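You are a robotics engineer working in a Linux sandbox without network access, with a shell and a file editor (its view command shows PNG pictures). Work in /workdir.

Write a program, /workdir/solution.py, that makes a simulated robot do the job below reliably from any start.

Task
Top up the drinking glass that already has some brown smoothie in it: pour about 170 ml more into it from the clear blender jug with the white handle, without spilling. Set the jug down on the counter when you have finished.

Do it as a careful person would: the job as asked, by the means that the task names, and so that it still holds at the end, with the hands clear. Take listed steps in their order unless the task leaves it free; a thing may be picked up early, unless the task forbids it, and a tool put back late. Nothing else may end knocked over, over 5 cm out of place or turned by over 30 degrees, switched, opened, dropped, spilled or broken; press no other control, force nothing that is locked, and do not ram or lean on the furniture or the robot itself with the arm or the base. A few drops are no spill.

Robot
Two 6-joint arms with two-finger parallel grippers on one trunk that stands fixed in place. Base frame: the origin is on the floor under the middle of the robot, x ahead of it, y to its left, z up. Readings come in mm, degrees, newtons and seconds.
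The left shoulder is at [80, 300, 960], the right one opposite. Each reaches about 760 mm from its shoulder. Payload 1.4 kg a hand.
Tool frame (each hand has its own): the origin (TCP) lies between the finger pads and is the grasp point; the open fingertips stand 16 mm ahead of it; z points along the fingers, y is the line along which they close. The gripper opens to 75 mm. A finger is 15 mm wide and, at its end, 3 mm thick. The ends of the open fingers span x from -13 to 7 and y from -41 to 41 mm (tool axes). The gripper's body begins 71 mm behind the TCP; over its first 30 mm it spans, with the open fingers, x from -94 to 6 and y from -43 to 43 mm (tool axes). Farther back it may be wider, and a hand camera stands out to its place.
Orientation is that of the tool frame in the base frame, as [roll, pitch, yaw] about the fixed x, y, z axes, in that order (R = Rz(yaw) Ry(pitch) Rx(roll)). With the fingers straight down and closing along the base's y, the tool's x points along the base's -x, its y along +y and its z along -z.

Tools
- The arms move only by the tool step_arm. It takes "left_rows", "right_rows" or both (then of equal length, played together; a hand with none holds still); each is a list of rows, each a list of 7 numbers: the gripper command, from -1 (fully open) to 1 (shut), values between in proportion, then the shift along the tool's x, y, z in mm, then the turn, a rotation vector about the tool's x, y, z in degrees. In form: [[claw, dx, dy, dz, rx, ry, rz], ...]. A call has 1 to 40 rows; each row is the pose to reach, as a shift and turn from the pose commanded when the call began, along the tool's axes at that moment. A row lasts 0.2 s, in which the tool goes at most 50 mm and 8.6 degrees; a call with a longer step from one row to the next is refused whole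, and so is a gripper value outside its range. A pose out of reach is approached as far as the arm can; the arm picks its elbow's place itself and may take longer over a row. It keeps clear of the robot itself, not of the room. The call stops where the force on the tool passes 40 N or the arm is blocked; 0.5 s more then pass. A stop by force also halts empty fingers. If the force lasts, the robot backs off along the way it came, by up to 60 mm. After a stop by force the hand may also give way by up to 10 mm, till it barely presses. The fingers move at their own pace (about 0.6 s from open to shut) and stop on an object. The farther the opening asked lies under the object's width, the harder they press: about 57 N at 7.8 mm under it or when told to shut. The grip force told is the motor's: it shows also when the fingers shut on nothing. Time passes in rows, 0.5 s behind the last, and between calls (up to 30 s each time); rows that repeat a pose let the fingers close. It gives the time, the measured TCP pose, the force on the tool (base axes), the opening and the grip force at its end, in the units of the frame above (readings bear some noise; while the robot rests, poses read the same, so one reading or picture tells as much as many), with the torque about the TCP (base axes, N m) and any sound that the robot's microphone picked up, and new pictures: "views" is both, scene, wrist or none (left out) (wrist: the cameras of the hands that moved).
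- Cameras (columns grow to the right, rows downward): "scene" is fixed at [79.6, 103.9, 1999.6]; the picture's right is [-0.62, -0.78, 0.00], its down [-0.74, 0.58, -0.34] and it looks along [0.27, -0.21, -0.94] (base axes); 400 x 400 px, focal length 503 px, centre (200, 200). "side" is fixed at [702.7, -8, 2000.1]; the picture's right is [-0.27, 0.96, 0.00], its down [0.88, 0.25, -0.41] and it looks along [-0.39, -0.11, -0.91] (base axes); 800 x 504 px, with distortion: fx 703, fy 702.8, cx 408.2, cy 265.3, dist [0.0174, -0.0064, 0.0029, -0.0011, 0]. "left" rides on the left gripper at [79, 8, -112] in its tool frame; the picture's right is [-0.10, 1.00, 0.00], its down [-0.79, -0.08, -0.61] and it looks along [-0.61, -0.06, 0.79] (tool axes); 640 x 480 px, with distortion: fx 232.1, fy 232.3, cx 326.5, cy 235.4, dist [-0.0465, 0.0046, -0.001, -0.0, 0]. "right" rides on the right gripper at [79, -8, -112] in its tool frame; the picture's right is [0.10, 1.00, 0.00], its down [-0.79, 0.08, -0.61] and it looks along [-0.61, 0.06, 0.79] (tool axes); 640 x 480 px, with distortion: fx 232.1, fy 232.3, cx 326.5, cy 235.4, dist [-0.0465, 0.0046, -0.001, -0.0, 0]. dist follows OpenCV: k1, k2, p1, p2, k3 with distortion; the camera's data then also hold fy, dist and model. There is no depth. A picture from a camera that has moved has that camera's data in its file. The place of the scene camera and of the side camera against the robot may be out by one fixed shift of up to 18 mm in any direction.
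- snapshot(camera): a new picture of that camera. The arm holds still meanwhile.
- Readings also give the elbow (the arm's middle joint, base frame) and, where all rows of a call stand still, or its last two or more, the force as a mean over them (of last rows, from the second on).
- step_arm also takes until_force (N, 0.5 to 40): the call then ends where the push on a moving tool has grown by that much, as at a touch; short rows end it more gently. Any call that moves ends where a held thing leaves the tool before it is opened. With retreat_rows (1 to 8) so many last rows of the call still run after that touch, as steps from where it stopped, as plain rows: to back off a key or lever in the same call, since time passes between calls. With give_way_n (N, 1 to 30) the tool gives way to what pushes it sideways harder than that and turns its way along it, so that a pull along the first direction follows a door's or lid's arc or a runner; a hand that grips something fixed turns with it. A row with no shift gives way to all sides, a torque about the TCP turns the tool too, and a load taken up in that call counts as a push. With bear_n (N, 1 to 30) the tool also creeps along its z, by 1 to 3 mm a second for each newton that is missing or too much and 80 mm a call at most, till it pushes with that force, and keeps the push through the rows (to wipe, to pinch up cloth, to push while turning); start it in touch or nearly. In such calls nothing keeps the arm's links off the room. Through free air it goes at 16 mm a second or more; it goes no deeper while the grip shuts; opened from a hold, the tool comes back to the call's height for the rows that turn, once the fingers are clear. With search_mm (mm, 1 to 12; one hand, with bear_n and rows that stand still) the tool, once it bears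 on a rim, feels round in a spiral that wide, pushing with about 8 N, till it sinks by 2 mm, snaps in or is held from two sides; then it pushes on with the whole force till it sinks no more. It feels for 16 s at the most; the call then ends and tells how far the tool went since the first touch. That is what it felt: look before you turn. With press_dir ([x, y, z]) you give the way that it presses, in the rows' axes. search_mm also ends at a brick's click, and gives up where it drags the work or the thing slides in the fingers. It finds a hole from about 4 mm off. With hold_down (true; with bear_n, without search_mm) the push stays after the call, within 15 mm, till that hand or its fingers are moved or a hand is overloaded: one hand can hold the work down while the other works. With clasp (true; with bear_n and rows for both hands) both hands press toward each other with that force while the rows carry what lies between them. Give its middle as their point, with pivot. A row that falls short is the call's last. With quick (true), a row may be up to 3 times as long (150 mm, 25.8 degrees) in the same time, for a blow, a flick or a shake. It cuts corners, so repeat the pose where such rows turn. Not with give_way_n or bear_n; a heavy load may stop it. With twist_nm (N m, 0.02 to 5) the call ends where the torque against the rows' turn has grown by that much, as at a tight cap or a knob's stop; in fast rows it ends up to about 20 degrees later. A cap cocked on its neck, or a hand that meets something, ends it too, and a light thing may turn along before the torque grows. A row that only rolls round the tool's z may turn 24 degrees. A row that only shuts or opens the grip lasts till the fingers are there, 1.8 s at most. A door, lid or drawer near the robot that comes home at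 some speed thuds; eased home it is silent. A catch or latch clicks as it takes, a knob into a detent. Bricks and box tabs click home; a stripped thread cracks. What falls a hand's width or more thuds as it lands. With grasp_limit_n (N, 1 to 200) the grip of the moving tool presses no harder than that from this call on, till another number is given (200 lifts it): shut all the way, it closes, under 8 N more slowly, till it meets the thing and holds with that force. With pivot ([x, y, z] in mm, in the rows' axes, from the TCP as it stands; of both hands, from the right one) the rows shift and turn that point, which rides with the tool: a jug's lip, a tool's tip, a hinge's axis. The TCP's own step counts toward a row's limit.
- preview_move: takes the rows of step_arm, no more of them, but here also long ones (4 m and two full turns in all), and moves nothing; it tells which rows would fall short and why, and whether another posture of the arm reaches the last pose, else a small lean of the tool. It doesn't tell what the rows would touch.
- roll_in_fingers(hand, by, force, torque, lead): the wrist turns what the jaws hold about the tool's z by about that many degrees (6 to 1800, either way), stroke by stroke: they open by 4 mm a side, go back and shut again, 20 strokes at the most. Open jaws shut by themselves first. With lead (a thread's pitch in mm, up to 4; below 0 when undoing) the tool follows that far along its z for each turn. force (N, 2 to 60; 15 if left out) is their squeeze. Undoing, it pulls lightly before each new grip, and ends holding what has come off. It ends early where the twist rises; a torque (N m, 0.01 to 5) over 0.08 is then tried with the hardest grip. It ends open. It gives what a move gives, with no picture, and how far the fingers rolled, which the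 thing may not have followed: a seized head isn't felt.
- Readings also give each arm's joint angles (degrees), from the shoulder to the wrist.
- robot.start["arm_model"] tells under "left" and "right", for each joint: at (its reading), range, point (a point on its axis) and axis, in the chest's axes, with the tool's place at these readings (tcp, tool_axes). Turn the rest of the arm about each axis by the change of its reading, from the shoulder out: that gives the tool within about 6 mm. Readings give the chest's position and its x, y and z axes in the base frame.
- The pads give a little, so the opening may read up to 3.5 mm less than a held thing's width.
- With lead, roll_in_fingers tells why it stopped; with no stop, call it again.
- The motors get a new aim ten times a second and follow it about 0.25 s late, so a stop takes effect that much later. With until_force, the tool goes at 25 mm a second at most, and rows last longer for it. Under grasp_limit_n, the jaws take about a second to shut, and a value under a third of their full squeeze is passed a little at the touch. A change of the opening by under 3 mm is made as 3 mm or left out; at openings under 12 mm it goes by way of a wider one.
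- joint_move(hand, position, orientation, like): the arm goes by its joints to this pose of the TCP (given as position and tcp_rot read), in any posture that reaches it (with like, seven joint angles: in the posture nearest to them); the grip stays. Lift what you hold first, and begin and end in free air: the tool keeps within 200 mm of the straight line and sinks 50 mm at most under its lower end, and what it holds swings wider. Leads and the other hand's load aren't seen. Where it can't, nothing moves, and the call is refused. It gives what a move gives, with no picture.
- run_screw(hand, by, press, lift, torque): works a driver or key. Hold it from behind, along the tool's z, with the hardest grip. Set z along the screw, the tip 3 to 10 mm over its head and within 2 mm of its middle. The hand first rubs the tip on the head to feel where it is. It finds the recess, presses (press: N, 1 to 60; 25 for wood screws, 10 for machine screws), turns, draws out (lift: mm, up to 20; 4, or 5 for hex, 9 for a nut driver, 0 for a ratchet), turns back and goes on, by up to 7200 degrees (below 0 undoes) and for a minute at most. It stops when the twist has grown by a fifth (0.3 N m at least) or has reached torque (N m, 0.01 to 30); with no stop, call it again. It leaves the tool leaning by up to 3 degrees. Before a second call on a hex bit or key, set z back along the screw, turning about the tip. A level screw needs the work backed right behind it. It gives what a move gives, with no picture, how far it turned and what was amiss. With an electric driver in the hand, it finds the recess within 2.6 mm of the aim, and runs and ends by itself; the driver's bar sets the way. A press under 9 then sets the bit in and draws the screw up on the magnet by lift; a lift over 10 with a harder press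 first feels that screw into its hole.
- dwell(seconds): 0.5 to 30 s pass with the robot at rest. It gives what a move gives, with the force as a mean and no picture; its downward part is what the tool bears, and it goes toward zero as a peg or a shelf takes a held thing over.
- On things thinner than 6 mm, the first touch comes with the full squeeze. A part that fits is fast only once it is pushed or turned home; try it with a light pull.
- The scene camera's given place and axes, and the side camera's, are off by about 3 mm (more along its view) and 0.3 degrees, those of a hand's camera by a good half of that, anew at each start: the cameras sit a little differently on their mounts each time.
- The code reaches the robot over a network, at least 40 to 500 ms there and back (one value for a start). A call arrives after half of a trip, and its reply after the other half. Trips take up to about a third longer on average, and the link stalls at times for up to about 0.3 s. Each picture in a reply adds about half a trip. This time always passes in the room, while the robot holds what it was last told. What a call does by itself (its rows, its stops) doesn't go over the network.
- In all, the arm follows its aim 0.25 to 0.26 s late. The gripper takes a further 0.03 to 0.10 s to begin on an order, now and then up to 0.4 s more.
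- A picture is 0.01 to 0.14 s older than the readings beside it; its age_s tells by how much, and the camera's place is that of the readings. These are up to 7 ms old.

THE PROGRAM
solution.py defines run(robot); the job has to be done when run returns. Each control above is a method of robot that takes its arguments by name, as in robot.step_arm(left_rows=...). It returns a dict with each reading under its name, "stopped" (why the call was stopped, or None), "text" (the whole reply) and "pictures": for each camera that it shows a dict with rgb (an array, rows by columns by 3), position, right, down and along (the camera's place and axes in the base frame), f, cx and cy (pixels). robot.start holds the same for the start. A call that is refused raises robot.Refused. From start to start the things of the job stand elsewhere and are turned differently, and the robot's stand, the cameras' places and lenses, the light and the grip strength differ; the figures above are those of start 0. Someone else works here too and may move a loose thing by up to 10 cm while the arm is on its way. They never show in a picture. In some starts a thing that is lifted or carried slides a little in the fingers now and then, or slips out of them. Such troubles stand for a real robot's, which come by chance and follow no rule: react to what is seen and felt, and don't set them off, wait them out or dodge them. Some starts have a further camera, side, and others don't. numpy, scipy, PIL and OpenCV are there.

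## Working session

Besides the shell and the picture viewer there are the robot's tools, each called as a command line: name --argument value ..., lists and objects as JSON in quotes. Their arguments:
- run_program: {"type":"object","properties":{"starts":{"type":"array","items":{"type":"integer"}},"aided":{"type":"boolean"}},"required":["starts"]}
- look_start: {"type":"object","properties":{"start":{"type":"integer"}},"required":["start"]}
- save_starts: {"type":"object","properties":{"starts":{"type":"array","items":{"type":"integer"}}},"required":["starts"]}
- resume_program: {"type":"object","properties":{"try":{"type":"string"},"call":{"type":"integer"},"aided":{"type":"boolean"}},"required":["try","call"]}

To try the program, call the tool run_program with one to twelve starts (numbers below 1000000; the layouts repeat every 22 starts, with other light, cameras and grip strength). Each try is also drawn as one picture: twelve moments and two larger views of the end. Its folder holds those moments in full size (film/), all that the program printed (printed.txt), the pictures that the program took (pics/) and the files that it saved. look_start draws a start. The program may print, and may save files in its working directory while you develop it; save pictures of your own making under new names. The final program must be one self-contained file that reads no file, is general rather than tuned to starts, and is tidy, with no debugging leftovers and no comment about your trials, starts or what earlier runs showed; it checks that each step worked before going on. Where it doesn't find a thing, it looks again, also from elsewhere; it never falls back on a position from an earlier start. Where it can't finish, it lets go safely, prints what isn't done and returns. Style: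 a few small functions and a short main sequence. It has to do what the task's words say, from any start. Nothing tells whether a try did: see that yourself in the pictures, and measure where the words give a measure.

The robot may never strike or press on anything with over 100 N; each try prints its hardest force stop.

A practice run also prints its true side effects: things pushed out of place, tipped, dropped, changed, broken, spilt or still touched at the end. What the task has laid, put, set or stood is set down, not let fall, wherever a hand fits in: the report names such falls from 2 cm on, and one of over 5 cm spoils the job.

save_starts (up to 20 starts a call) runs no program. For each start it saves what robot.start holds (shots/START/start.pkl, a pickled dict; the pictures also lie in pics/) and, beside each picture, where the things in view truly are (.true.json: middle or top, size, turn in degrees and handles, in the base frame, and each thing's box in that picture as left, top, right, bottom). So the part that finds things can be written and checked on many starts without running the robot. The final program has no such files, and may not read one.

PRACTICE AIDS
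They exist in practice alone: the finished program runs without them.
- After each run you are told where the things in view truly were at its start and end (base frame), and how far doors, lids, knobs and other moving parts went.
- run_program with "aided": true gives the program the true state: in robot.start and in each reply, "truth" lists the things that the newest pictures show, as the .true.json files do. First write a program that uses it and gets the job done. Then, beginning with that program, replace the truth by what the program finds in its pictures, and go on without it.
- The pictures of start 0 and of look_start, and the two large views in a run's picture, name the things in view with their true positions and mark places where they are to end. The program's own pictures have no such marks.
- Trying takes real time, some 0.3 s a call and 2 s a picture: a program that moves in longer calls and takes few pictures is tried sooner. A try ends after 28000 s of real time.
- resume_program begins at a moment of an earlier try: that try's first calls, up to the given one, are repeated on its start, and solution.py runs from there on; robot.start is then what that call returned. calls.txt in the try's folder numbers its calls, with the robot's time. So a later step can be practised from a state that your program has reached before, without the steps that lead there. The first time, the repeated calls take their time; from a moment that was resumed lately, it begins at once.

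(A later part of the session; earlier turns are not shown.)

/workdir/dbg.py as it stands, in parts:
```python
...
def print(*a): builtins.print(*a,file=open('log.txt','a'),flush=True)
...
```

run_program --starts '[496168,148543,158846,853771,687008,136398,797635,175529,414052,663245,926108,817953]'

```text
start 496168: the program ran to its end; ended at 166 s after 273 calls; force stops 0; side effects: none; picture: runs/073_start496168/film.png
truly, at the start (base frame, mm): blender jug middle [509.0, -165.0, 1063.0], turned 91.0 degrees; patterned glass middle [541.0, 142.0, 997.0], turned 66.0 degrees; top left drawer middle [624.0, 445.0, 813.0], slid to 0.0 (shut 0.0, open 475.0); pulse button middle [653.0, 540.0, 986.0], slid to -0.0 (shut 0.0, open 4.0)
truly, at the end (base frame, mm): blender jug middle [507.0, -153.0, 1063.0], turned 92.0 degrees; patterned glass middle [541.0, 142.0, 997.0], turned 66.0 degrees
truly, parts that move: top left drawer slides from 0 (shut) to 475 (open) mm: 0 at the start, 0 to 0 on the way, 0 at the end; pulse button slides from 0 (shut) to 4 (open) mm: -0 at the start, -0 to -0 on the way, -0 at the end
Done: about 164 ml poured into the glass, and the jug stands on the counter.

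start 148543: the program ran to its end; ended at 284 s after 311 calls; force stops 0; side effects: none; picture: runs/073_start148543/film.png
truly, at the start (base frame, mm): blender jug middle [493.0, -170.0, 1063.0], turned 82.0 degrees; patterned glass middle [627.0, 173.0, 997.0], turned -30.0 degrees; top left drawer middle [574.0, 495.0, 813.0], slid to 0.0 (shut 0.0, open 475.0); pulse button middle [603.0, 590.0, 986.0], slid to -0.0 (shut 0.0, open 4.0); spinach leaf middle [643.0, -363.0, 960.0], turned -101.0 degrees; spinach leaf middle [656.0, -486.0, 958.0], turned -124.0 degrees; dish cloth middle [465.0, -828.0, 941.0], its own corners [[350.0, -784.0, 941.0], [351.0, -785.0, 943.0], [569.0, -769.0, 943.0], [569.0, -767.0, 941.0]], 52% lying open
truly, at the end (base frame, mm): blender jug middle [478.0, -177.0, 1063.0], turned 54.0 degrees; patterned glass middle [627.0, 173.0, 997.0], turned -30.0 degrees; spinach leaf middle [643.0, -363.0, 960.0], turned -101.0 degrees
truly, parts that move: top left drawer slides from 0 (shut) to 475 (open) mm: 0 at the start, 0 to 0 on the way, 0 at the end; pulse button slides from 0 (shut) to 4 (open) mm: -0 at the start, -0 to -0 on the way, -0 at the end
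Done: about 167 ml poured into the glass, and the jug stands on the counter.

start 158846: the program ran to its end; ended at 308 s after 342 calls; force stops 0; side effects: none; picture: runs/073_start158846/film.png
truly, at the start (base frame, mm): blender jug middle [499.0, -85.0, 1063.0], turned -112.0 degrees; patterned glass middle [467.0, 123.0, 997.0], turned -110.0 degrees; top left drawer middle [574.0, 495.0, 813.0], slid to 0.0 (shut 0.0, open 475.0); pulse button middle [603.0, 590.0, 986.0], slid to -0.0 (shut 0.0, open 4.0); spinach leaf middle [643.0, -363.0, 960.0], turned -101.0 degrees; spinach leaf middle [656.0, -486.0, 958.0], turned -124.0 degrees; dish cloth middle [465.0, -828.0, 941.0], its own corners [[350.0, -784.0, 941.0], [351.0, -785.0, 943.0], [569.0, -769.0, 943.0], [569.0, -767.0, 941.0]], 52% lying open
truly, at the end (base frame, mm): blender jug middle [397.0, -114.0, 1063.0], turned -7.0 degrees; patterned glass middle [467.0, 123.0, 997.0], turned -110.0 degrees; spinach leaf middle [643.0, -363.0, 960.0], turned -101.0 degrees
truly, parts that move: top left drawer slides from 0 (shut) to 475 (open) mm: 0 at the start, 0 to 0 on the way, 0 at the end; pulse button slides from 0 (shut) to 4 (open) mm: -0 at the start, -0 to -0 on the way, -0 at the end
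Done: about 170 ml poured into the glass, and the jug stands on the counter.

start 853771: the program ran to its end; ended at 236 s after 247 calls; force stops 0; side effects: none; picture: runs/073_start853771/film.png
truly, at the start (base frame, mm): blender jug middle [554.0, -248.0, 1063.0], turned 96.0 degrees; patterned glass middle [562.0, 20.0, 997.0], turned 63.0 degrees; top left drawer middle [674.0, 395.0, 813.0], slid to 0.0 (shut 0.0, open 475.0); right counter cupboard door middle [477.0, -429.0, 530.0], turned to 0.0 degrees (shut 0.0, open 108.0); second left drawer middle [674.0, 395.0, 662.0], slid to 0.0 (shut 0.0, open 475.0)
truly, at the end (base frame, mm): blender jug middle [556.0, -249.0, 1063.0], turned 95.0 degrees; patterned glass middle [562.0, 20.0, 997.0], turned 63.0 degrees
truly, parts that move: top left drawer slides from 0 (shut) to 475 (open) mm: 0 at the start, 0 to 0 on the way, 0 at the end; right counter cupboard door turns from 0 (shut) to 108 (open) degrees: 0 at the start, 0 to 0 on the way, 0 at the end; second left drawer slides from 0 (shut) to 475 (open) mm: 0 at the start, 0 to 0 on the way, 0 at the end
Done: about 168 ml poured into the glass, and the jug stands on the counter.

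start 687008: the program ran to its end; ended at 188 s after 350 calls; force stops 0; side effects: none; picture: runs/073_start687008/film.png
truly, at the start (base frame, mm): blender jug middle [594.0, -164.0, 1063.0], turned -105.0 degrees; patterned glass middle [587.0, 124.0, 997.0], turned -7.0 degrees; top left drawer middle [624.0, 445.0, 813.0], slid to 0.0 (shut 0.0, open 475.0); pulse button middle [653.0, 540.0, 986.0], slid to -0.0 (shut 0.0, open 4.0)
truly, at the end (base frame, mm): blender jug middle [589.0, -156.0, 1063.0], turned -107.0 degrees; patterned glass middle [587.0, 124.0, 997.0], turned -7.0 degrees
truly, parts that move: top left drawer slides from 0 (shut) to 475 (open) mm: 0 at the start, 0 to 0 on the way, 0 at the end; pulse button slides from 0 (shut) to 4 (open) mm: -0 at the start, -0 to -0 on the way, -0 at the end; blender speed dial turns from 0 (shut) to 135 (open) degrees: 0 at the start, 0 to 0 on the way, 0 at the end
Done: about 170 ml poured into the glass, and the jug stands on the counter.

start 136398: the program ran to its end; ended at 238 s after 362 calls; force stops 0; side effects: none; picture: runs/073_start136398/film.png
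truly, at the start (base frame, mm): blender jug middle [484.0, -109.0, 1063.0], turned 4.0 degrees; patterned glass middle [556.0, 262.0, 997.0], turned -114.0 degrees; top left drawer middle [574.0, 495.0, 813.0], slid to 0.0 (shut 0.0, open 475.0); spinach leaf middle [643.0, -363.0, 960.0], turned -101.0 degrees; pulse button middle [603.0, 590.0, 986.0], slid to -0.0 (shut 0.0, open 4.0); spinach leaf middle [656.0, -486.0, 958.0], turned -124.0 degrees; dish cloth middle [465.0, -828.0, 941.0], its own corners [[350.0, -784.0, 941.0], [351.0, -785.0, 943.0], [569.0, -769.0, 943.0], [569.0, -767.0, 941.0]], 52% lying open
truly, at the end (base frame, mm): blender jug middle [460.0, -61.0, 1063.0], turned 14.0 degrees; patterned glass middle [556.0, 262.0, 997.0], turned -114.0 degrees
truly, parts that move: top left drawer slides from 0 (shut) to 475 (open) mm: 0 at the start, 0 to 0 on the way, 0 at the end; pulse button slides from 0 (shut) to 4 (open) mm: -0 at the start, -0 to -0 on the way, -0 at the end
Looking again: the jug has slid in the fingers
Done: about 170 ml poured into the glass, and the jug stands on the counter.

start 797635: the program ran to its end; ended at 163 s after 282 calls; force stops 0; side effects: none; picture: runs/073_start797635/film.png
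truly, at the start (base frame, mm): blender jug middle [521.0, -297.0, 1063.0], turned 124.0 degrees; patterned glass middle [547.0, 56.0, 997.0], turned -136.0 degrees; top left drawer middle [624.0, 395.0, 813.0], slid to 0.0 (shut 0.0, open 475.0); pulse button middle [653.0, 490.0, 986.0], slid to -0.0 (shut 0.0, open 4.0); blender speed dial middle [647.0, 550.0, 993.0], turned to 0.0 degrees (shut 0.0, open 135.0)
truly, at the end (base frame, mm): blender jug middle [522.0, -293.0, 1063.0], turned 125.0 degrees; patterned glass middle [547.0, 56.0, 997.0], turned -136.0 degrees
truly, parts that move: top left drawer slides from 0 (shut) to 475 (open) mm: 0 at the start, 0 to 0 on the way, 0 at the end; pulse button slides from 0 (shut) to 4 (open) mm: -0 at the start, -0 to -0 on the way, -0 at the end; blender speed dial turns from 0 (shut) to 135 (open) degrees: 0 at the start, 0 to 0 on the way, 0 at the end
Done: about 169 ml poured into the glass, and the jug stands on the counter.

start 175529: the program ran to its end; ended at 292 s after 282 calls; force stops 0; side effects: none; picture: runs/073_start175529/film.png
truly, at the start (base frame, mm): blender jug middle [560.0, -232.0, 1063.0], turned -11.0 degrees; patterned glass middle [595.0, -14.0, 997.0], turned -81.0 degrees; top left drawer middle [624.0, 445.0, 813.0], slid to 0.0 (shut 0.0, open 475.0); pulse button middle [653.0, 540.0, 986.0], slid to -0.0 (shut 0.0, open 4.0)
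truly, at the end (base frame, mm): blender jug middle [571.0, -258.0, 1063.0], turned 47.0 degrees; patterned glass middle [595.0, -14.0, 997.0], turned -81.0 degrees
truly, parts that move: top left drawer slides from 0 (shut) to 475 (open) mm: 0 at the start, 0 to 0 on the way, 0 at the end; pulse button slides from 0 (shut) to 4 (open) mm: -0 at the start, -0 to -0 on the way, -0 at the end
Done: about 176 ml poured into the glass, and the jug stands on the counter.

start 414052: the program ran to its end; ended at 366 s after 348 calls; force stops 0; side effects: none; picture: runs/073_start414052/film.png
truly, at the start (base frame, mm): blender jug middle [615.0, -85.0, 1063.0], turned 15.0 degrees; patterned glass middle [547.0, 169.0, 997.0], turned 123.0 degrees; top left drawer middle [624.0, 445.0, 813.0], slid to 0.0 (shut 0.0, open 475.0); pulse button middle [653.0, 540.0, 986.0], slid to -0.0 (shut 0.0, open 4.0)
truly, at the end (base frame, mm): blender jug middle [611.0, -86.0, 1063.0], turned 15.0 degrees; patterned glass middle [547.0, 169.0, 997.0], turned 123.0 degrees
truly, parts that move: top left drawer slides from 0 (shut) to 475 (open) mm: 0 at the start, 0 to 0 on the way, 0 at the end; pulse button slides from 0 (shut) to 4 (open) mm: -0 at the start, -0 to -0 on the way, -0 at the end
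Looking again: the jug has slid in the fingers
Done: about 175 ml poured into the glass, and the jug stands on the counter.

start 663245: the program ran to its end; ended at 216 s after 308 calls; force stops 0; side effects: none; picture: runs/073_start663245/film.png
truly, at the start (base frame, mm): blender jug middle [435.0, -259.0, 1063.0], turned -4.0 degrees; patterned glass middle [638.0, 80.0, 997.0], turned -23.0 degrees; pulse button middle [603.0, 490.0, 986.0], slid to -0.0 (shut 0.0, open 4.0); top left drawer middle [574.0, 395.0, 813.0], slid to 0.0 (shut 0.0, open 475.0); blender speed dial middle [597.0, 550.0, 993.0], turned to 0.0 degrees (shut 0.0, open 135.0); spinach leaf middle [643.0, -463.0, 960.0], turned -101.0 degrees; spinach leaf middle [656.0, -586.0, 958.0], turned -124.0 degrees; blender base middle [697.0, 525.0, 1005.0], turned -90.0 degrees
truly, at the end (base frame, mm): blender jug middle [434.0, -255.0, 1063.0], turned -2.0 degrees; patterned glass middle [638.0, 80.0, 997.0], turned -23.0 degrees; pulse button middle [603.0, 490.0, 986.0], slid to -0.0 (shut 0.0, open 4.0)
truly, parts that move: pulse button slides from 0 (shut) to 4 (open) mm: -0 at the start, -0 to -0 on the way, -0 at the end; top left drawer slides from 0 (shut) to 475 (open) mm: 0 at the start, 0 to 0 on the way, 0 at the end; blender speed dial turns from 0 (shut) to 135 (open) degrees: 0 at the start, 0 to 0 on the way, 0 at the end
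Done: about 169 ml poured into the glass, and the jug stands on the counter.

start 926108: the program ran to its end; ended at 191 s after 343 calls; force stops 0; side effects: none; picture: runs/073_start926108/film.png
truly, at the start (base frame, mm): blender jug middle [492.0, -135.0, 1063.0], turned 74.0 degrees; patterned glass middle [646.0, 254.0, 997.0], turned 111.0 degrees; top left drawer middle [624.0, 495.0, 813.0], slid to 0.0 (shut 0.0, open 475.0)
truly, at the end (base frame, mm): blender jug middle [492.0, -138.0, 1063.0], turned 72.0 degrees; patterned glass middle [646.0, 254.0, 997.0], turned 111.0 degrees
truly, parts that move: top left drawer slides from 0 (shut) to 475 (open) mm: 0 at the start, 0 to 0 on the way, 0 at the end
Done: about 170 ml poured into the glass, and the jug stands on the counter.

start 817953: the program ran to its end; ended at 252 s after 264 calls; force stops 0; side effects: none; picture: runs/073_start817953/film.png
truly, at the start (base frame, mm): blender jug middle [559.0, -155.0, 1063.0], turned 85.0 degrees; patterned glass middle [513.0, 59.0, 997.0], turned 89.0 degrees; top left drawer middle [624.0, 445.0, 813.0], slid to 0.0 (shut 0.0, open 475.0); pulse button middle [653.0, 540.0, 986.0], slid to -0.0 (shut 0.0, open 4.0)
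truly, at the end (base frame, mm): blender jug middle [561.0, -160.0, 1063.0], turned 83.0 degrees; patterned glass middle [513.0, 59.0, 997.0], turned 89.0 degrees
truly, parts that move: top left drawer slides from 0 (shut) to 475 (open) mm: 0 at the start, 0 to 0 on the way, 0 at the end; pulse button slides from 0 (shut) to 4 (open) mm: -0 at the start, -0 to -0 on the way, -0 at the end
Done: about 162 ml poured into the glass, and the jug stands on the counter.
```

```bash
cd /workdir && python chk.py 073
```

```text
runs/073_start136398 glass had, gained; jug had, lost [104, 170, 393, 172]
runs/073_start148543 glass had, gained; jug had, lost [103, 166, 518, 162]
runs/073_start158846 glass had, gained; jug had, lost [104, 170, 445, 166]
runs/073_start175529 glass had, gained; jug had, lost None
runs/073_start414052 glass had, gained; jug had, lost [102, 176, 465, 171]
runs/073_start496168 glass had, gained; jug had, lost [101, 164, 420, 160]
runs/073_start663245 glass had, gained; jug had, lost [103, 174, 444, 174]
runs/073_start687008 glass had, gained; jug had, lost [102, 169, 422, 158]
runs/073_start797635 glass had, gained; jug had, lost [101, 169, 500, 163]
runs/073_start817953 glass had, gained; jug had, lost [103, 163, 474, 156]
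runs/073_start853771 glass had, gained; jug had, lost [104, 168, 506, 168]
runs/073_start926108 glass had, gained; jug had, lost [103, 168, 449, 166]
```

View /workdir/v/ends.png

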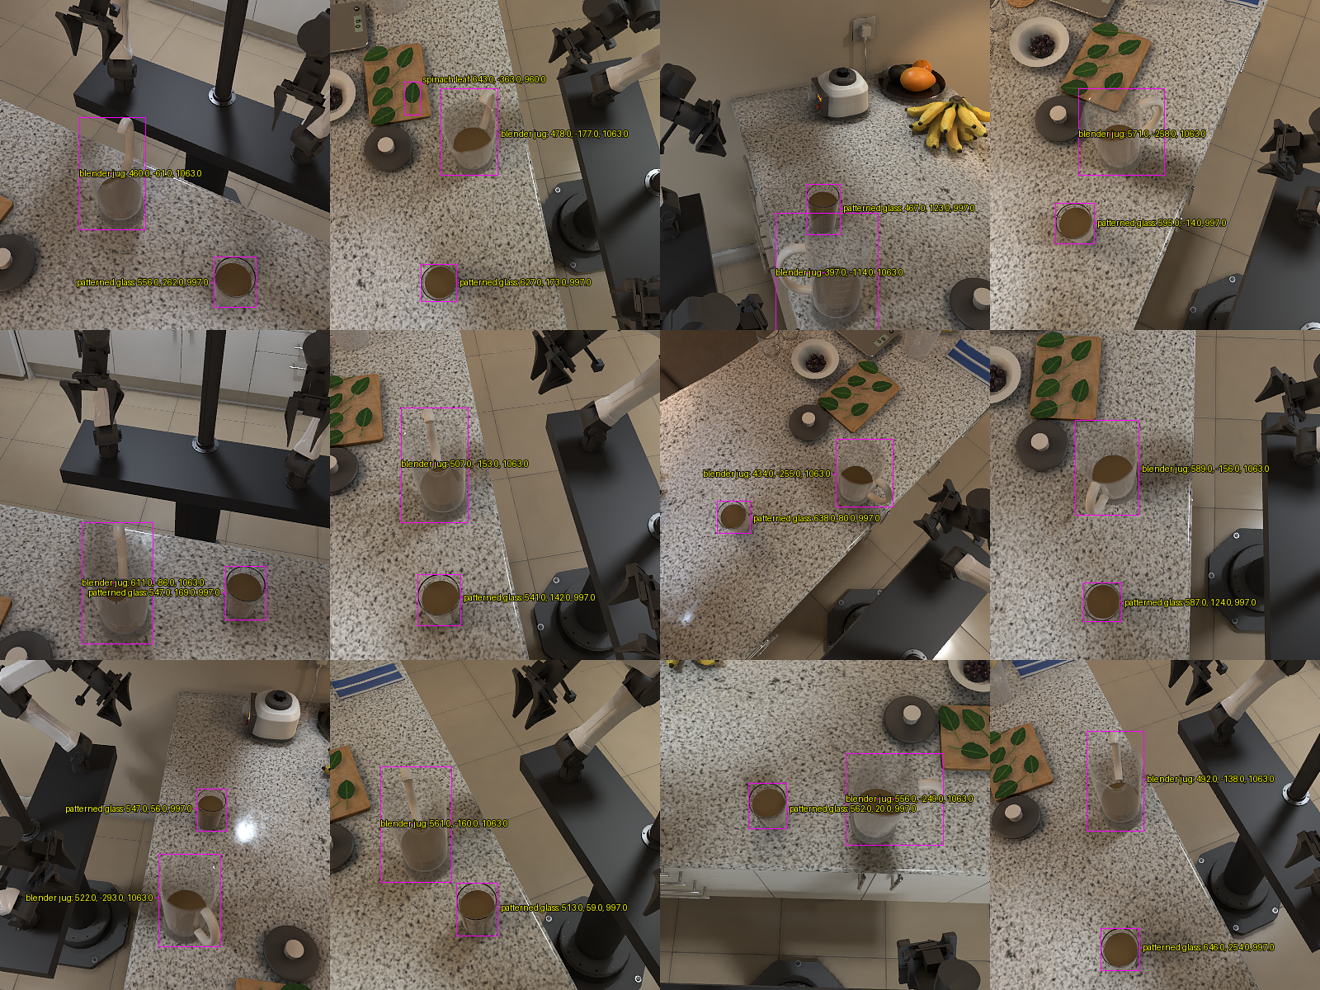

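```bash
cd /workdir && md5sum solution.py cand_073.py && wc -l solution.py && ls | head -80 && ls tries 2>/dev/null | tail -30; python - <<'E'
for s in [72616,97307,736858,933897,78877,646017]: print(s,s%22)
import random
random.seed(77)
for L in [0,4,5,8,10]:
    while True:
        s=random.randrange(1000,999999)
        if s%22==L: print(L,s);break
E
```

```text
e14f1594c7c94d4bcb097002e7b0c797  solution.py
e14f1594c7c94d4bcb097002e7b0c797  cand_073.py
1328 solution.py
S.py
amt.py
cal.py
cand_052.py
cand_060.py
cand_064.py
cand_073.py
chk.py
d2.py
dbg.py
dbg2.py
dev.py
devs.py
e1.py
e2.py
e3.py
e4.py
e5.py
e6.py
emu.py
emu2.py
emu3.py
emu4.py
ev.sh
fin.sh
fit1.py
fit2.py
gaps.py
good_048.py
good_055.py
grid.py
hdr.py
kin0.py
lg.sh
lib.py
mc.py
mc2.py
mc3.py
mc4.py
mc5.py
mc6.py
mc7.py
mc8.py
mc9.py
mk.sh
mkset.py
mkset2.py
mkstate.py
mont.py
mont2.py
p1.py
p10.py
p11.py
p12.py
p13.py
p14.py
p15.py
p16.py
p17.py
p18.py
p19.py
p2.py
p20.py
p21.py
p22.py
p23.py
p24.py
p25.py
p26.py
p27.py
p28.py
p29.py
p3.py
p30.py
p31.py
p32.py
p33.py
p34.py
p35.py
p36.py
72616 16
97307 1
736858 12
933897 19
78877 7
646017 9
0 853864
4 817546
5 210853
8 776630
10 605912
```

```bash
cd /workdir && cat chk.py; cat lg.sh
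```

```text
"""Offline: glass gain and jug loss from first and last survey pictures of unaided runs; montage of end views."""
import sys,glob,json,os,re
from multiprocessing import Pool
os.environ['OMP_NUM_THREADS']='1'
from S import *
from PIL import Image
def load(f):
    d=json.load(open(f[:-3]+'json'));p={k:(np.array(v) if isinstance(v,list) else v) for k,v in d.items()}
    p['rgb']=np.array(Image.open(f).convert('RGB'));return p
def hand(f,ref):
    p=load(f);s=1 if 'left' in f else -1
    C=np.array([[-0.10*s,1,0],[-0.79,-0.08*s,-0.61],[-0.61,-0.06*s,0.79]])
    U,_,V=np.linalg.svd(np.array([p['right'],p['down'],p['along']]).T@C);R=U@V
    t=p['position']-R@[79,8*s,-112]
    p=dict(p,tool=(t,R),hidden=gripper_mask(p,t,R,75 if int(os.path.basename(f)[:3])<14 else 47))
    for nod in (0,3,-3,6,-6):
        for yaw in (0,3,-3):
            e=register(ref,p,np.r_[0,0,0,nod*p['right']+yaw*EZ])
            if e is not None: return displaced(p,e)
def one(d):
    fs=sorted(glob.glob(d+'/pics/*.png'),key=lambda f:(int(os.path.basename(f).split('_')[0]),f))
    ref=speckles(load(d+'/pics/000_scene.png'))
    fs=[f for f in fs if '/000_' not in f];out=[]
    for trio in (fs[:3],fs[-3:]):
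        pics=[p for p in (hand(f,ref) for f in trio[:2]) if p]+[load(trio[2])]
        out.append(find_things(pics,None))
    a,b=out
    if not(a and b): return d,None
    return d,[round(x) for x in (volume(GLASS_SHAPE,a.depth),volume(GLASS_SHAPE,b.depth)-volume(GLASS_SHAPE,a.depth),volume(JUG_SHAPE,a.level),volume(JUG_SHAPE,a.level)-volume(JUG_SHAPE,b.level))]
if __name__=='__main__':
    ds=sorted(glob.glob(f'runs/{sys.argv[1]}_*'))
    with Pool(4) as P:
        for d,r in P.map(one,ds): print(d,'glass had, gained; jug had, lost',r)
    ims=[Image.open(d+'/film.png').crop((120,600,520,1000)).resize((330,330)) for d in ds]
    M=Image.new('RGB',(330*4,330*((len(ims)+3)//4)))
    for i,m in enumerate(ims): M.paste(m,(i%4*330,i//4*330))
    M.save('v/ends.png')
#!/bin/bash
# lg.sh RUNNO [pattern]: condensed logs
for d in runs/$1*; do echo "== $d"; grep -E "${2:-PLAN|gain:|Not done|POUR|filled|END|STOP|SOUND|run_path|Error|None|MEM}" $d/log.txt | cut -c1-${3:-150} | sed 's/  */ /g' | tr '\n' '|'; echo; done
```

run_program --starts '[853864,97307,817546,210853,78877,776630,646017,605912,72616,933897,736858,576117]'

```text
start 853864: the program ran to its end; ended at 163 s after 244 calls; force stops 0; side effects: none; picture: runs/074_start853864/film.png
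truly, at the start (base frame, mm): blender jug middle [451.0, -132.0, 1063.0], turned 111.0 degrees; patterned glass middle [437.0, 62.0, 997.0], turned 128.0 degrees; top left drawer middle [574.0, 445.0, 813.0], slid to 0.0 (shut 0.0, open 475.0); pulse button middle [603.0, 540.0, 986.0], slid to -0.0 (shut 0.0, open 4.0); spinach leaf middle [643.0, -413.0, 960.0], turned -101.0 degrees; blender speed dial middle [597.0, 600.0, 993.0], turned to 0.0 degrees (shut 0.0, open 135.0); spinach leaf middle [656.0, -536.0, 958.0], turned -124.0 degrees
truly, at the end (base frame, mm): blender jug middle [452.0, -133.0, 1063.0], turned 111.0 degrees; patterned glass middle [437.0, 62.0, 997.0], turned 128.0 degrees
truly, parts that move: top left drawer slides from 0 (shut) to 475 (open) mm: 0 at the start, 0 to 0 on the way, 0 at the end; pulse button slides from 0 (shut) to 4 (open) mm: -0 at the start, -0 to -0 on the way, -0 at the end; blender speed dial turns from 0 (shut) to 135 (open) degrees: 0 at the start, 0 to 0 on the way, 0 at the end
Done: about 164 ml poured into the glass, and the jug stands on the counter.

start 97307: the program ran to its end; ended at 296 s after 408 calls; force stops 0; side effects: none; picture: runs/074_start97307/film.png
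truly, at the start (base frame, mm): blender jug middle [455.0, -89.0, 1063.0], turned -155.0 degrees; patterned glass middle [515.0, 88.0, 997.0], turned -16.0 degrees; top left drawer middle [574.0, 395.0, 813.0], slid to 0.0 (shut 0.0, open 475.0); blender speed dial middle [597.0, 550.0, 993.0], turned to 0.0 degrees (shut 0.0, open 135.0); spinach leaf middle [643.0, -463.0, 960.0], turned -101.0 degrees
truly, at the end (base frame, mm): blender jug middle [393.0, -14.0, 1063.0], turned -121.0 degrees; patterned glass middle [515.0, 88.0, 997.0], turned -16.0 degrees
truly, parts that move: top left drawer slides from 0 (shut) to 475 (open) mm: 0 at the start, 0 to 0 on the way, 0 at the end; blender speed dial turns from 0 (shut) to 135 (open) degrees: 0 at the start, 0 to 0 on the way, 0 at the end; pulse button slides from 0 (shut) to 4 (open) mm: -0 at the start, -0 to -0 on the way, -0 at the end; drive coupling turns from 0 (shut) to 360 (open) degrees: 0 at the start, 0 to 0 on the way, 0 at the end
Looking again: the jug has slid in the fingers
Done: about 170 ml poured into the glass, and the jug stands on the counter.

start 817546: the program ran to its end; ended at 223 s after 318 calls; force stops 0; side effects: none; picture: runs/074_start817546/film.png
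truly, at the start (base frame, mm): blender jug middle [522.0, -184.0, 1063.0], turned -27.0 degrees; patterned glass middle [685.0, 74.0, 997.0], turned 33.0 degrees; top left drawer middle [624.0, 345.0, 813.0], slid to 0.0 (shut 0.0, open 475.0); blender speed dial middle [647.0, 500.0, 993.0], turned to 0.0 degrees (shut 0.0, open 135.0)
truly, at the end (base frame, mm): blender jug middle [511.0, -215.0, 1063.0], turned 9.0 degrees; patterned glass middle [685.0, 74.0, 997.0], turned 33.0 degrees
truly, parts that move: top left drawer slides from 0 (shut) to 475 (open) mm: 0 at the start, 0 to 0 on the way, 0 at the end; blender speed dial turns from 0 (shut) to 135 (open) degrees: 0 at the start, 0 to 0 on the way, 0 at the end; pulse button slides from 0 (shut) to 4 (open) mm: -0 at the start, -0 to -0 on the way, -0 at the end
Done: about 160 ml poured into the glass, and the jug stands on the counter.

start 210853: the program ran to its end; ended at 301 s after 356 calls; force stops 0; side effects: none; picture: runs/074_start210853/film.png
truly, at the start (base frame, mm): blender jug middle [640.0, -109.0, 1063.0], turned -102.0 degrees; patterned glass middle [597.0, 157.0, 997.0], turned -31.0 degrees; right counter cupboard door middle [527.0, -279.0, 530.0], turned to 0.0 degrees (shut 0.0, open 108.0)
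truly, at the end (base frame, mm): blender jug middle [603.0, -99.0, 1063.0], turned 18.0 degrees; patterned glass middle [597.0, 157.0, 997.0], turned -31.0 degrees
truly, parts that move: right counter cupboard door turns from 0 (shut) to 108 (open) degrees: 0 at the start, 0 to 0 on the way, 0 at the end
Done: about 182 ml poured into the glass, and the jug stands on the counter.

start 78877: the program ran to its end; ended at 181 s after 295 calls; force stops 0; side effects: none; picture: runs/074_start78877/film.png
truly, at the start (base frame, mm): blender jug middle [583.0, -163.0, 1063.0], turned 55.0 degrees; patterned glass middle [698.0, 181.0, 997.0], turned 56.0 degrees; top left drawer middle [624.0, 445.0, 813.0], slid to 0.0 (shut 0.0, open 475.0); pulse button middle [653.0, 540.0, 986.0], slid to -0.0 (shut 0.0, open 4.0)
truly, at the end (base frame, mm): blender jug middle [583.0, -159.0, 1063.0], turned 55.0 degrees; patterned glass middle [698.0, 181.0, 997.0], turned 56.0 degrees
truly, parts that move: top left drawer slides from 0 (shut) to 475 (open) mm: 0 at the start, 0 to 0 on the way, 0 at the end; pulse button slides from 0 (shut) to 4 (open) mm: -0 at the start, -0 to -0 on the way, -0 at the end
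Done: about 170 ml poured into the glass, and the jug stands on the counter.

start 776630: the program ran to its end; ended at 340 s after 317 calls; force stops 0; side effects: none; picture: runs/074_start776630/film.png
truly, at the start (base frame, mm): blender jug middle [572.0, -111.0, 1063.0], turned 115.0 degrees; patterned glass middle [646.0, 198.0, 997.0], turned 170.0 degrees; top left drawer middle [674.0, 445.0, 813.0], slid to 0.0 (shut 0.0, open 475.0); right counter cupboard door middle [477.0, -379.0, 530.0], turned to 0.0 degrees (shut 0.0, open 108.0)
truly, at the end (base frame, mm): blender jug middle [544.0, -121.0, 1063.0], turned 65.0 degrees; patterned glass middle [646.0, 198.0, 997.0], turned 170.0 degrees
truly, parts that move: top left drawer slides from 0 (shut) to 475 (open) mm: 0 at the start, 0 to 0 on the way, 0 at the end; right counter cupboard door turns from 0 (shut) to 108 (open) degrees: 0 at the start, 0 to 0 on the way, 0 at the end
Done: about 171 ml poured into the glass, and the jug stands on the counter.

start 646017: the program ran to its end; ended at 192 s after 335 calls; force stops 0; side effects: none; picture: runs/074_start646017/film.png
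truly, at the start (base frame, mm): blender jug middle [499.0, -82.0, 1063.0], turned -173.0 degrees; patterned glass middle [642.0, 155.0, 997.0], turned -49.0 degrees; top left drawer middle [574.0, 495.0, 813.0], slid to 0.0 (shut 0.0, open 475.0); spinach leaf middle [643.0, -363.0, 960.0], turned -101.0 degrees; pulse button middle [603.0, 590.0, 986.0], slid to -0.0 (shut 0.0, open 4.0); spinach leaf middle [656.0, -486.0, 958.0], turned -124.0 degrees; dish cloth middle [465.0, -828.0, 941.0], its own corners [[350.0, -784.0, 941.0], [351.0, -785.0, 943.0], [569.0, -769.0, 943.0], [569.0, -767.0, 941.0]], 52% lying open
truly, at the end (base frame, mm): blender jug middle [500.0, -78.0, 1063.0], turned -175.0 degrees; patterned glass middle [642.0, 155.0, 997.0], turned -49.0 degrees; spinach leaf middle [643.0, -363.0, 960.0], turned -101.0 degrees
truly, parts that move: top left drawer slides from 0 (shut) to 475 (open) mm: 0 at the start, 0 to 0 on the way, 0 at the end; pulse button slides from 0 (shut) to 4 (open) mm: -0 at the start, -0 to -0 on the way, -0 at the end; blender speed dial turns from 0 (shut) to 135 (open) degrees: 0 at the start, 0 to 0 on the way, 0 at the end; drive coupling turns from 0 (shut) to 360 (open) degrees: 0 at the start, 0 to 0 on the way, 0 at the end
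Done: about 157 ml poured into the glass, and the jug stands on the counter.

start 605912: the program ran to its end; ended at 253 s after 392 calls; force stops 0; side effects: none; picture: runs/074_start605912/film.png
truly, at the start (base frame, mm): blender jug middle [489.0, -174.0, 1063.0], turned 2.0 degrees; patterned glass middle [557.0, 82.0, 997.0], turned -6.0 degrees; top left drawer middle [624.0, 445.0, 813.0], slid to 0.0 (shut 0.0, open 475.0); pulse button middle [653.0, 540.0, 986.0], slid to -0.0 (shut 0.0, open 4.0)
truly, at the end (base frame, mm): blender jug middle [496.0, -207.0, 1063.0], turned 56.0 degrees; patterned glass middle [557.0, 82.0, 997.0], turned -6.0 degrees
truly, parts that move: top left drawer slides from 0 (shut) to 475 (open) mm: 0 at the start, 0 to 0 on the way, 0 at the end; pulse button slides from 0 (shut) to 4 (open) mm: -0 at the start, -0 to -0 on the way, -0 at the end
Done: about 167 ml poured into the glass, and the jug stands on the counter.

start 72616: the program ran to its end; ended at 216 s after 232 calls; force stops 0; side effects: jug tipped; spilled 408 ml or g; something was spilt; picture: runs/074_start72616/film.png
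truly, at the start (base frame, mm): blender jug middle [511.0, -63.0, 1063.0], turned -2.0 degrees; patterned glass middle [672.0, 222.0, 997.0], turned 171.0 degrees; top left drawer middle [624.0, 495.0, 813.0], slid to 0.0 (shut 0.0, open 475.0)
truly, at the end (base frame, mm): blender jug middle [604.0, 3.0, 990.0], turned 92.0 degrees; patterned glass middle [672.0, 222.0, 997.0], turned 172.0 degrees
truly, parts that move: top left drawer slides from 0 (shut) to 475 (open) mm: 0 at the start, 0 to 0 on the way, 0 at the end
Looking again: the right arm did not get there: stopped (left hand): the held thing left the tool; the commanded pose is now the measured one
Not done: the jug and the glass are not both seen standing on the counter. About 0 of the 170 ml were last seen added to the glass.

start 933897: the program ran to its end; ended at 249 s after 297 calls; force stops 0; side effects: none; picture: runs/074_start933897/film.png
truly, at the start (base frame, mm): blender jug middle [550.0, -117.0, 1063.0], turned 7.0 degrees; patterned glass middle [524.0, 96.0, 997.0], turned -57.0 degrees; pulse button middle [603.0, 490.0, 986.0], slid to -0.0 (shut 0.0, open 4.0); top left drawer middle [574.0, 395.0, 813.0], slid to 0.0 (shut 0.0, open 475.0); blender speed dial middle [597.0, 550.0, 993.0], turned to 0.0 degrees (shut 0.0, open 135.0); spinach leaf middle [643.0, -463.0, 960.0], turned -101.0 degrees; spinach leaf middle [656.0, -586.0, 958.0], turned -124.0 degrees
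truly, at the end (base frame, mm): blender jug middle [555.0, -128.0, 1063.0], turned 66.0 degrees; patterned glass middle [524.0, 96.0, 997.0], turned -57.0 degrees; pulse button middle [603.0, 490.0, 986.0], slid to -0.0 (shut 0.0, open 4.0)
truly, parts that move: pulse button slides from 0 (shut) to 4 (open) mm: -0 at the start, -0 to -0 on the way, -0 at the end; top left drawer slides from 0 (shut) to 475 (open) mm: 0 at the start, 0 to 0 on the way, 0 at the end; blender speed dial turns from 0 (shut) to 135 (open) degrees: 0 at the start, 0 to 0 on the way, 0 at the end
Done: about 172 ml poured into the glass, and the jug stands on the counter.

start 736858: the program ran to its end; ended at 198 s after 287 calls; force stops 0; side effects: none; picture: runs/074_start736858/film.png
truly, at the start (base frame, mm): blender jug middle [615.0, -85.0, 1063.0], turned 15.0 degrees; patterned glass middle [547.0, 169.0, 997.0], turned 123.0 degrees; top left drawer middle [624.0, 445.0, 813.0], slid to 0.0 (shut 0.0, open 475.0); pulse button middle [653.0, 540.0, 986.0], slid to -0.0 (shut 0.0, open 4.0)
truly, at the end (base frame, mm): blender jug middle [611.0, -84.0, 1063.0], turned 15.0 degrees; patterned glass middle [547.0, 169.0, 997.0], turned 123.0 degrees
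truly, parts that move: top left drawer slides from 0 (shut) to 475 (open) mm: 0 at the start, 0 to 0 on the way, 0 at the end; pulse button slides from 0 (shut) to 4 (open) mm: -0 at the start, -0 to -0 on the way, -0 at the end
Done: about 177 ml poured into the glass, and the jug stands on the counter.

start 576117: the program ran to its end; ended at 254 s after 267 calls; force stops 0; side effects: none; picture: runs/074_start576117/film.png
truly, at the start (base frame, mm): blender jug middle [521.0, -297.0, 1063.0], turned 124.0 degrees; patterned glass middle [547.0, 56.0, 997.0], turned -136.0 degrees; pulse button middle [653.0, 490.0, 986.0], slid to -0.0 (shut 0.0, open 4.0); top left drawer middle [624.0, 395.0, 813.0], slid to 0.0 (shut 0.0, open 475.0); blender speed dial middle [647.0, 550.0, 993.0], turned to 0.0 degrees (shut 0.0, open 135.0)
truly, at the end (base frame, mm): blender jug middle [516.0, -296.0, 1063.0], turned 123.0 degrees; patterned glass middle [547.0, 56.0, 997.0], turned -136.0 degrees
truly, parts that move: pulse button slides from 0 (shut) to 4 (open) mm: -0 at the start, -0 to -0 on the way, -0 at the end; top left drawer slides from 0 (shut) to 475 (open) mm: 0 at the start, 0 to 0 on the way, 0 at the end; blender speed dial turns from 0 (shut) to 135 (open) degrees: 0 at the start, 0 to 0 on the way, 0 at the end
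Done: about 171 ml poured into the glass, and the jug stands on the counter.
```

View /workdir/runs/074_start72616/film.png

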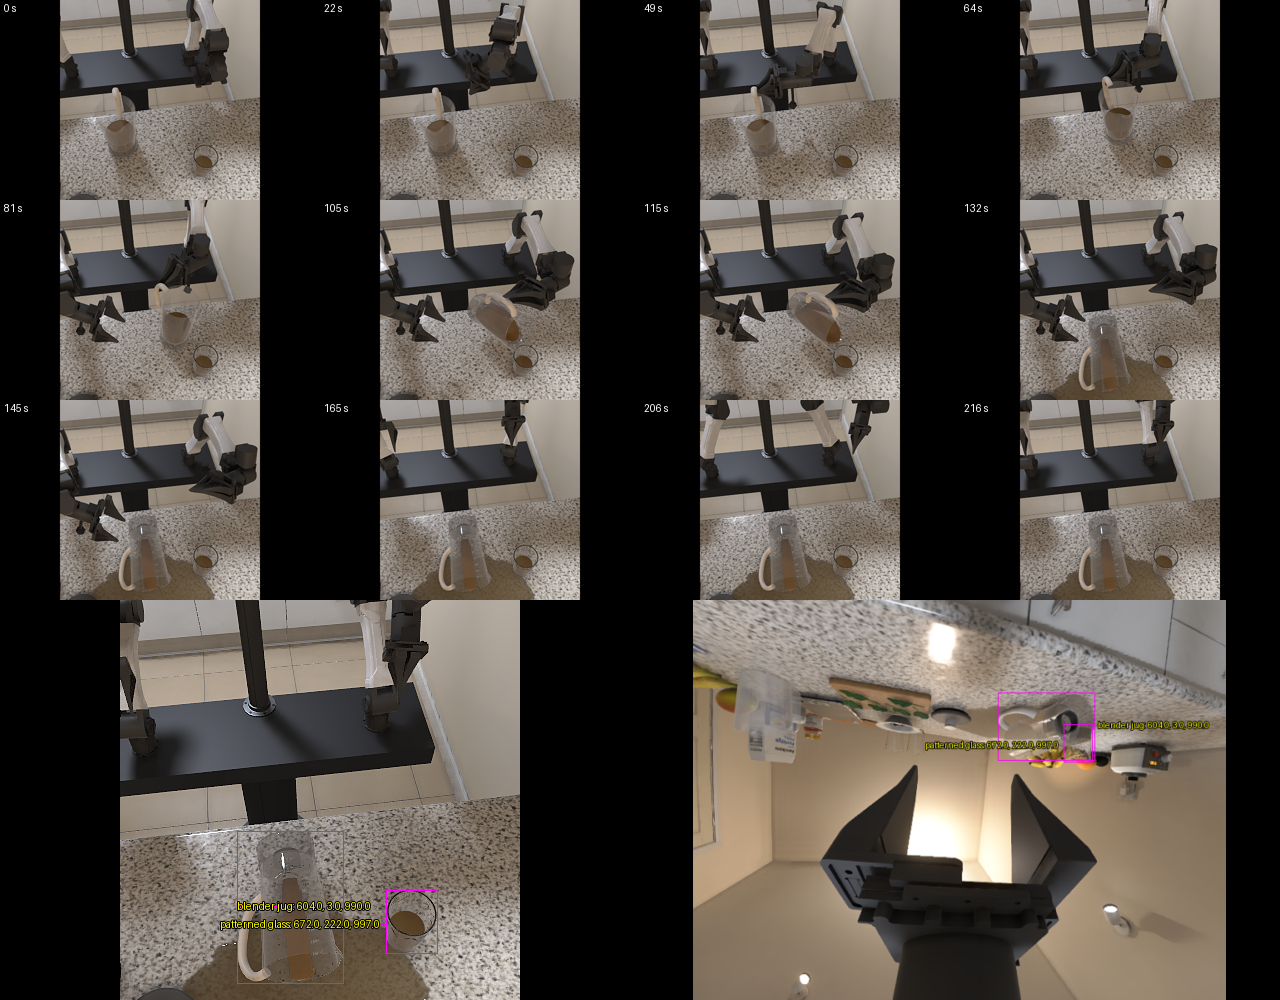

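```bash
cd /workdir && ls runs/074_start72616 runs/074_start72616/pics runs/074_start72616/film; cut -c1-220 runs/074_start72616/calls.txt | head -240
```

```text
runs/074_start72616:
calls.txt
film
film.png
pics
printed.txt
solution.py

runs/074_start72616/film:
00_0s.png
01_22s.png
02_49s.png
03_64s.png
04_81s.png
05_105s.png
06_115s.png
07_132s.png
08_145s.png
09_165s.png
10_206s.png
11_216s.png

runs/074_start72616/pics:
000_left.json
000_left.png
000_right.json
000_right.png
000_scene.json
000_scene.png
000_side.json
000_side.png
006_left.json
006_left.png
007_right.json
007_right.png
008_scene.json
008_scene.png
012_left.json
012_left.png
013_right.json
013_right.png
014_scene.json
014_scene.png
023_left.json
023_left.png
027_left.json
027_left.png
040_right.json
040_right.png
041_scene.json
041_scene.png
042_left.json
042_left.png
045_right.json
045_right.png
046_scene.json
046_scene.png
047_left.json
047_left.png
051_right.json
051_right.png
052_scene.json
052_scene.png
053_left.json
053_left.png
056_right.json
056_right.png
057_scene.json
057_scene.png
058_left.json
058_left.png
061_right.json
061_right.png
062_scene.json
062_scene.png
063_left.json
063_left.png
066_right.json
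066_right.png
067_scene.json
067_scene.png
068_left.json
068_left.png
071_right.json
071_right.png
072_scene.json
072_scene.png
073_left.json
073_left.png
076_right.json
076_right.png
077_scene.json
077_scene.png
078_left.json
078_left.png
085_right.json
085_right.png
086_right.json
086_right.png
088_right.json
088_right.png
090_scene.json
090_scene.png
091_left.json
091_left.png
093_right.json
093_right.png
095_scene.json
095_scene.png
096_left.json
096_left.png
098_right.json
098_right.png
100_scene.json
100_scene.png
101_left.json
101_left.png
103_right.json
103_right.png
105_scene.json
105_scene.png
106_left.json
106_left.png
108_right.json
108_right.png
109_left.json
109_left.png
111_scene.json
111_scene.png
112_left.json
112_left.png
114_right.json
114_right.png
115_left.json
115_left.png
117_scene.json
117_scene.png
118_left.json
118_left.png
120_right.json
120_right.png
121_left.json
121_left.png
123_scene.json
123_scene.png
124_left.json
124_left.png
126_right.json
126_right.png
127_left.json
127_left.png
129_scene.json
129_scene.png
130_left.json
130_left.png
131_right.json
131_right.png
132_right.json
132_right.png
133_scene.json
133_scene.png
134_left.json
134_left.png
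136_right.json
136_right.png
137_scene.json
137_scene.png
138_left.json
138_left.png
140_right.json
140_right.png
141_scene.json
141_scene.png
142_left.json
142_left.png
144_right.json
144_right.png
145_scene.json
145_scene.png
146_left.json
146_left.png
148_right.json
148_right.png
149_scene.json
149_scene.png
150_left.json
150_left.png
152_right.json
152_right.png
153_scene.json
153_scene.png
154_left.json
154_left.png
156_right.json
156_right.png
157_scene.json
157_scene.png
158_left.json
158_left.png
160_right.json
160_right.png
161_scene.json
161_scene.png
162_left.json
162_left.png
164_right.json
164_right.png
165_scene.json
165_scene.png
166_left.json
166_left.png
168_right.json
168_right.png
169_scene.json
169_scene.png
170_left.json
170_left.png
172_right.json
172_right.png
173_scene.json
173_scene.png
174_left.json
174_left.png
176_right.json
176_right.png
177_scene.json
177_scene.png
178_left.json
178_left.png
180_right.json
180_right.png
181_scene.json
181_scene.png
182_left.json
182_left.png
185_right.json
185_right.png
186_scene.json
186_scene.png
187_left.json
187_left.png
189_right.json
189_right.png
190_scene.json
190_scene.png
191_left.json
191_left.png
201_left.json
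201_left.png
202_right.json
202_right.png
203_scene.json
203_scene.png
211_left.json
211_left.png
212_right.json
212_right.png
213_scene.json
213_scene.png
218_left.json
218_left.png
219_right.json
219_right.png
220_scene.json
220_scene.png
223_left.json
223_left.png
224_right.json
224_right.png
225_scene.json
225_scene.png
232_left.json
232_left.png
234_right.json
234_right.png
235_scene.json
235_scene.png
240_left.json
240_left.png
241_right.json
241_right.png
242_scene.json
242_scene.png
1 2.0 s joint_move
2 3.2 s joint_move
3 4.5 s joint_move
4 5.9 s joint_move
5 6.1 s snapshot
6 6.8 s snapshot
7 7.4 s snapshot
8 19.2 s joint_move
9 20.5 s joint_move
10 20.9 s snapshot
11 21.4 s snapshot
12 22.0 s snapshot
13 24.7 s step_arm
14 25.8 s joint_move
15 26.9 s joint_move
16 28.1 s joint_move
17 29.3 s joint_move
18 30.2 s joint_move
19 31.2 s joint_move
20 31.4 s snapshot
21 32.6 s joint_move
22 33.5 s joint_move
23 33.7 s snapshot
24 34.9 s joint_move
25 35.8 s joint_move
26 36.7 s joint_move
27 37.9 s joint_move
28 39.8 s step_arm
29 40.8 s joint_move
30 41.7 s joint_move
31 42.7 s joint_move
32 43.6 s joint_move
33 44.8 s dwell
34 45.0 s snapshot
35 45.4 s snapshot
36 45.8 s snapshot
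37 47.0 s joint_move
38 48.3 s dwell
39 48.5 s snapshot
40 48.8 s snapshot
41 49.2 s snapshot
42 50.3 s joint_move
43 51.4 s joint_move
44 52.6 s dwell
45 52.9 s snapshot
46 53.2 s snapshot
47 53.5 s snapshot
48 54.7 s joint_move
49 55.9 s dwell
50 56.2 s snapshot
51 56.5 s snapshot
52 56.9 s snapshot
53 58.2 s joint_move
54 59.4 s dwell
55 59.6 s snapshot
56 59.9 s snapshot
57 60.4 s snapshot
58 62.1 s joint_move
59 63.3 s dwell
60 63.5 s snapshot
61 63.8 s snapshot
62 64.1 s snapshot
63 65.4 s joint_move
64 66.6 s dwell
65 66.9 s snapshot
66 67.2 s snapshot
67 67.5 s snapshot
68 68.8 s joint_move
69 70.1 s dwell
70 70.3 s snapshot
71 70.6 s snapshot
72 71.0 s snapshot
73 72.5 s joint_move
74 73.8 s joint_move
75 75.0 s joint_move
76 76.0 s joint_move
77 77.2 s dwell
78 77.4 s snapshot
79 78.0 s snapshot
80 79.1 s joint_move
81 79.3 s snapshot
82 81.0 s dwell
83 81.2 s snapshot
84 81.5 s snapshot
85 82.8 s joint_move
86 83.0 s snapshot
87 84.6 s dwell
88 84.8 s snapshot
89 85.1 s snapshot
90 86.4 s joint_move
91 86.6 s snapshot
92 88.3 s dwell
93 88.6 s snapshot
94 89.0 s snapshot
95 90.2 s joint_move
96 90.5 s snapshot
97 92.0 s dwell
98 92.2 s snapshot
99 92.6 s snapshot
100 93.8 s joint_move
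101 94.0 s snapshot
102 94.6 s snapshot
103 96.1 s dwell
104 96.4 s snapshot
105 96.7 s snapshot
106 98.2 s joint_move
107 98.4 s snapshot
108 99.0 s snapshot
109 100.6 s dwell
110 100.8 s snapshot
111 101.2 s snapshot
112 102.4 s joint_move
113 102.6 s snapshot
114 103.2 s snapshot
115 104.8 s dwell
116 105.0 s snapshot
117 105.3 s snapshot
118 106.7 s joint_move
119 106.9 s snapshot
120 107.4 s snapshot
121 109.0 s dwell
122 109.2 s snapshot
123 109.5 s snapshot
124 110.0 s snapshot
125 110.3 s snapshot
126 110.6 s snapshot
127 111.0 s snapshot
128 112.1 s joint_move
129 112.3 s snapshot
130 112.7 s snapshot
131 113.0 s snapshot
132 114.4 s joint_move
133 114.6 s snapshot
134 115.0 s snapshot
135 115.4 s snapshot
136 116.6 s joint_move
137 117.0 s snapshot
138 117.3 s snapshot
139 117.6 s snapshot
140 118.8 s joint_move
141 119.0 s snapshot
142 119.4 s snapshot
143 119.7 s snapshot
144 120.9 s joint_move
145 121.1 s snapshot
146 121.5 s snapshot
147 122.0 s snapshot
148 124.7 s dwell
149 124.9 s snapshot
150 125.2 s snapshot
151 125.6 s snapshot
152 128.0 s dwell
153 128.2 s snapshot
154 128.6 s snapshot
155 128.9 s snapshot
156 131.6 s dwell
157 131.8 s snapshot
158 132.1 s snapshot
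159 132.4 s snapshot
160 134.8 s dwell
161 135.1 s snapshot
162 135.4 s snapshot
163 135.7 s snapshot
164 137.9 s dwell
165 138.2 s snapshot
166 138.5 s snapshot
167 138.8 s snapshot
168 141.0 s dwell
169 141.2 s snapshot
170 141.6 s snapshot
171 141.9 s snapshot
172 144.2 s dwell
173 144.5 s snapshot
174 144.8 s snapshot
175 145.1 s snapshot
176 147.2 s joint_move
177 148.6 s dwell
178 148.8 s snapshot
179 149.2 s snapshot
180 149.4 s snapshot
181 151.8 s dwell
182 152.1 s snapshot
183 152.4 s snapshot
184 152.7 s snapshot
185 155.0 s joint_move
186 156.1 s joint_move
187 157.2 s joint_move
188 158.3 s joint_move
189 159.5 s joint_move
190 160.6 s joint_move
191 161.9 s joint_move
192 163.2 s joint_move
193 163.4 s snapshot
194 164.2 s snapshot
195 164.9 s snapshot
196 170.3 s joint_move
197 171.6 s joint_move
198 172.7 s joint_move
199 173.9 s joint_move
200 175.1 s joint_move
201 176.3 s joint_move
202 176.6 s snapshot
203 177.2 s snapshot
204 177.8 s snapshot
205 182.3 s joint_move
206 183.4 s joint_move
207 184.6 s joint_move
208 185.7 s joint_move
209 185.9 s snapshot
210 186.6 s snapshot
211 187.2 s snapshot
212 191.5 s joint_move
213 192.8 s joint_move
214 193.0 s snapshot
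215 193.7 s snapshot
216 194.4 s snapshot
217 198.6 s joint_move
218 199.7 s joint_move
219 200.9 s joint_move
220 202.1 s joint_move
221 203.3 s joint_move
222 204.5 s joint_move
223 204.7 s snapshot
224 205.3 s snapshot
225 205.9 s snapshot
226 210.5 s joint_move
227 211.7 s joint_move
228 212.9 s joint_move
229 214.1 s joint_move
230 214.3 s snapshot
231 215.1 s snapshot
232 215.8 s snapshot
```

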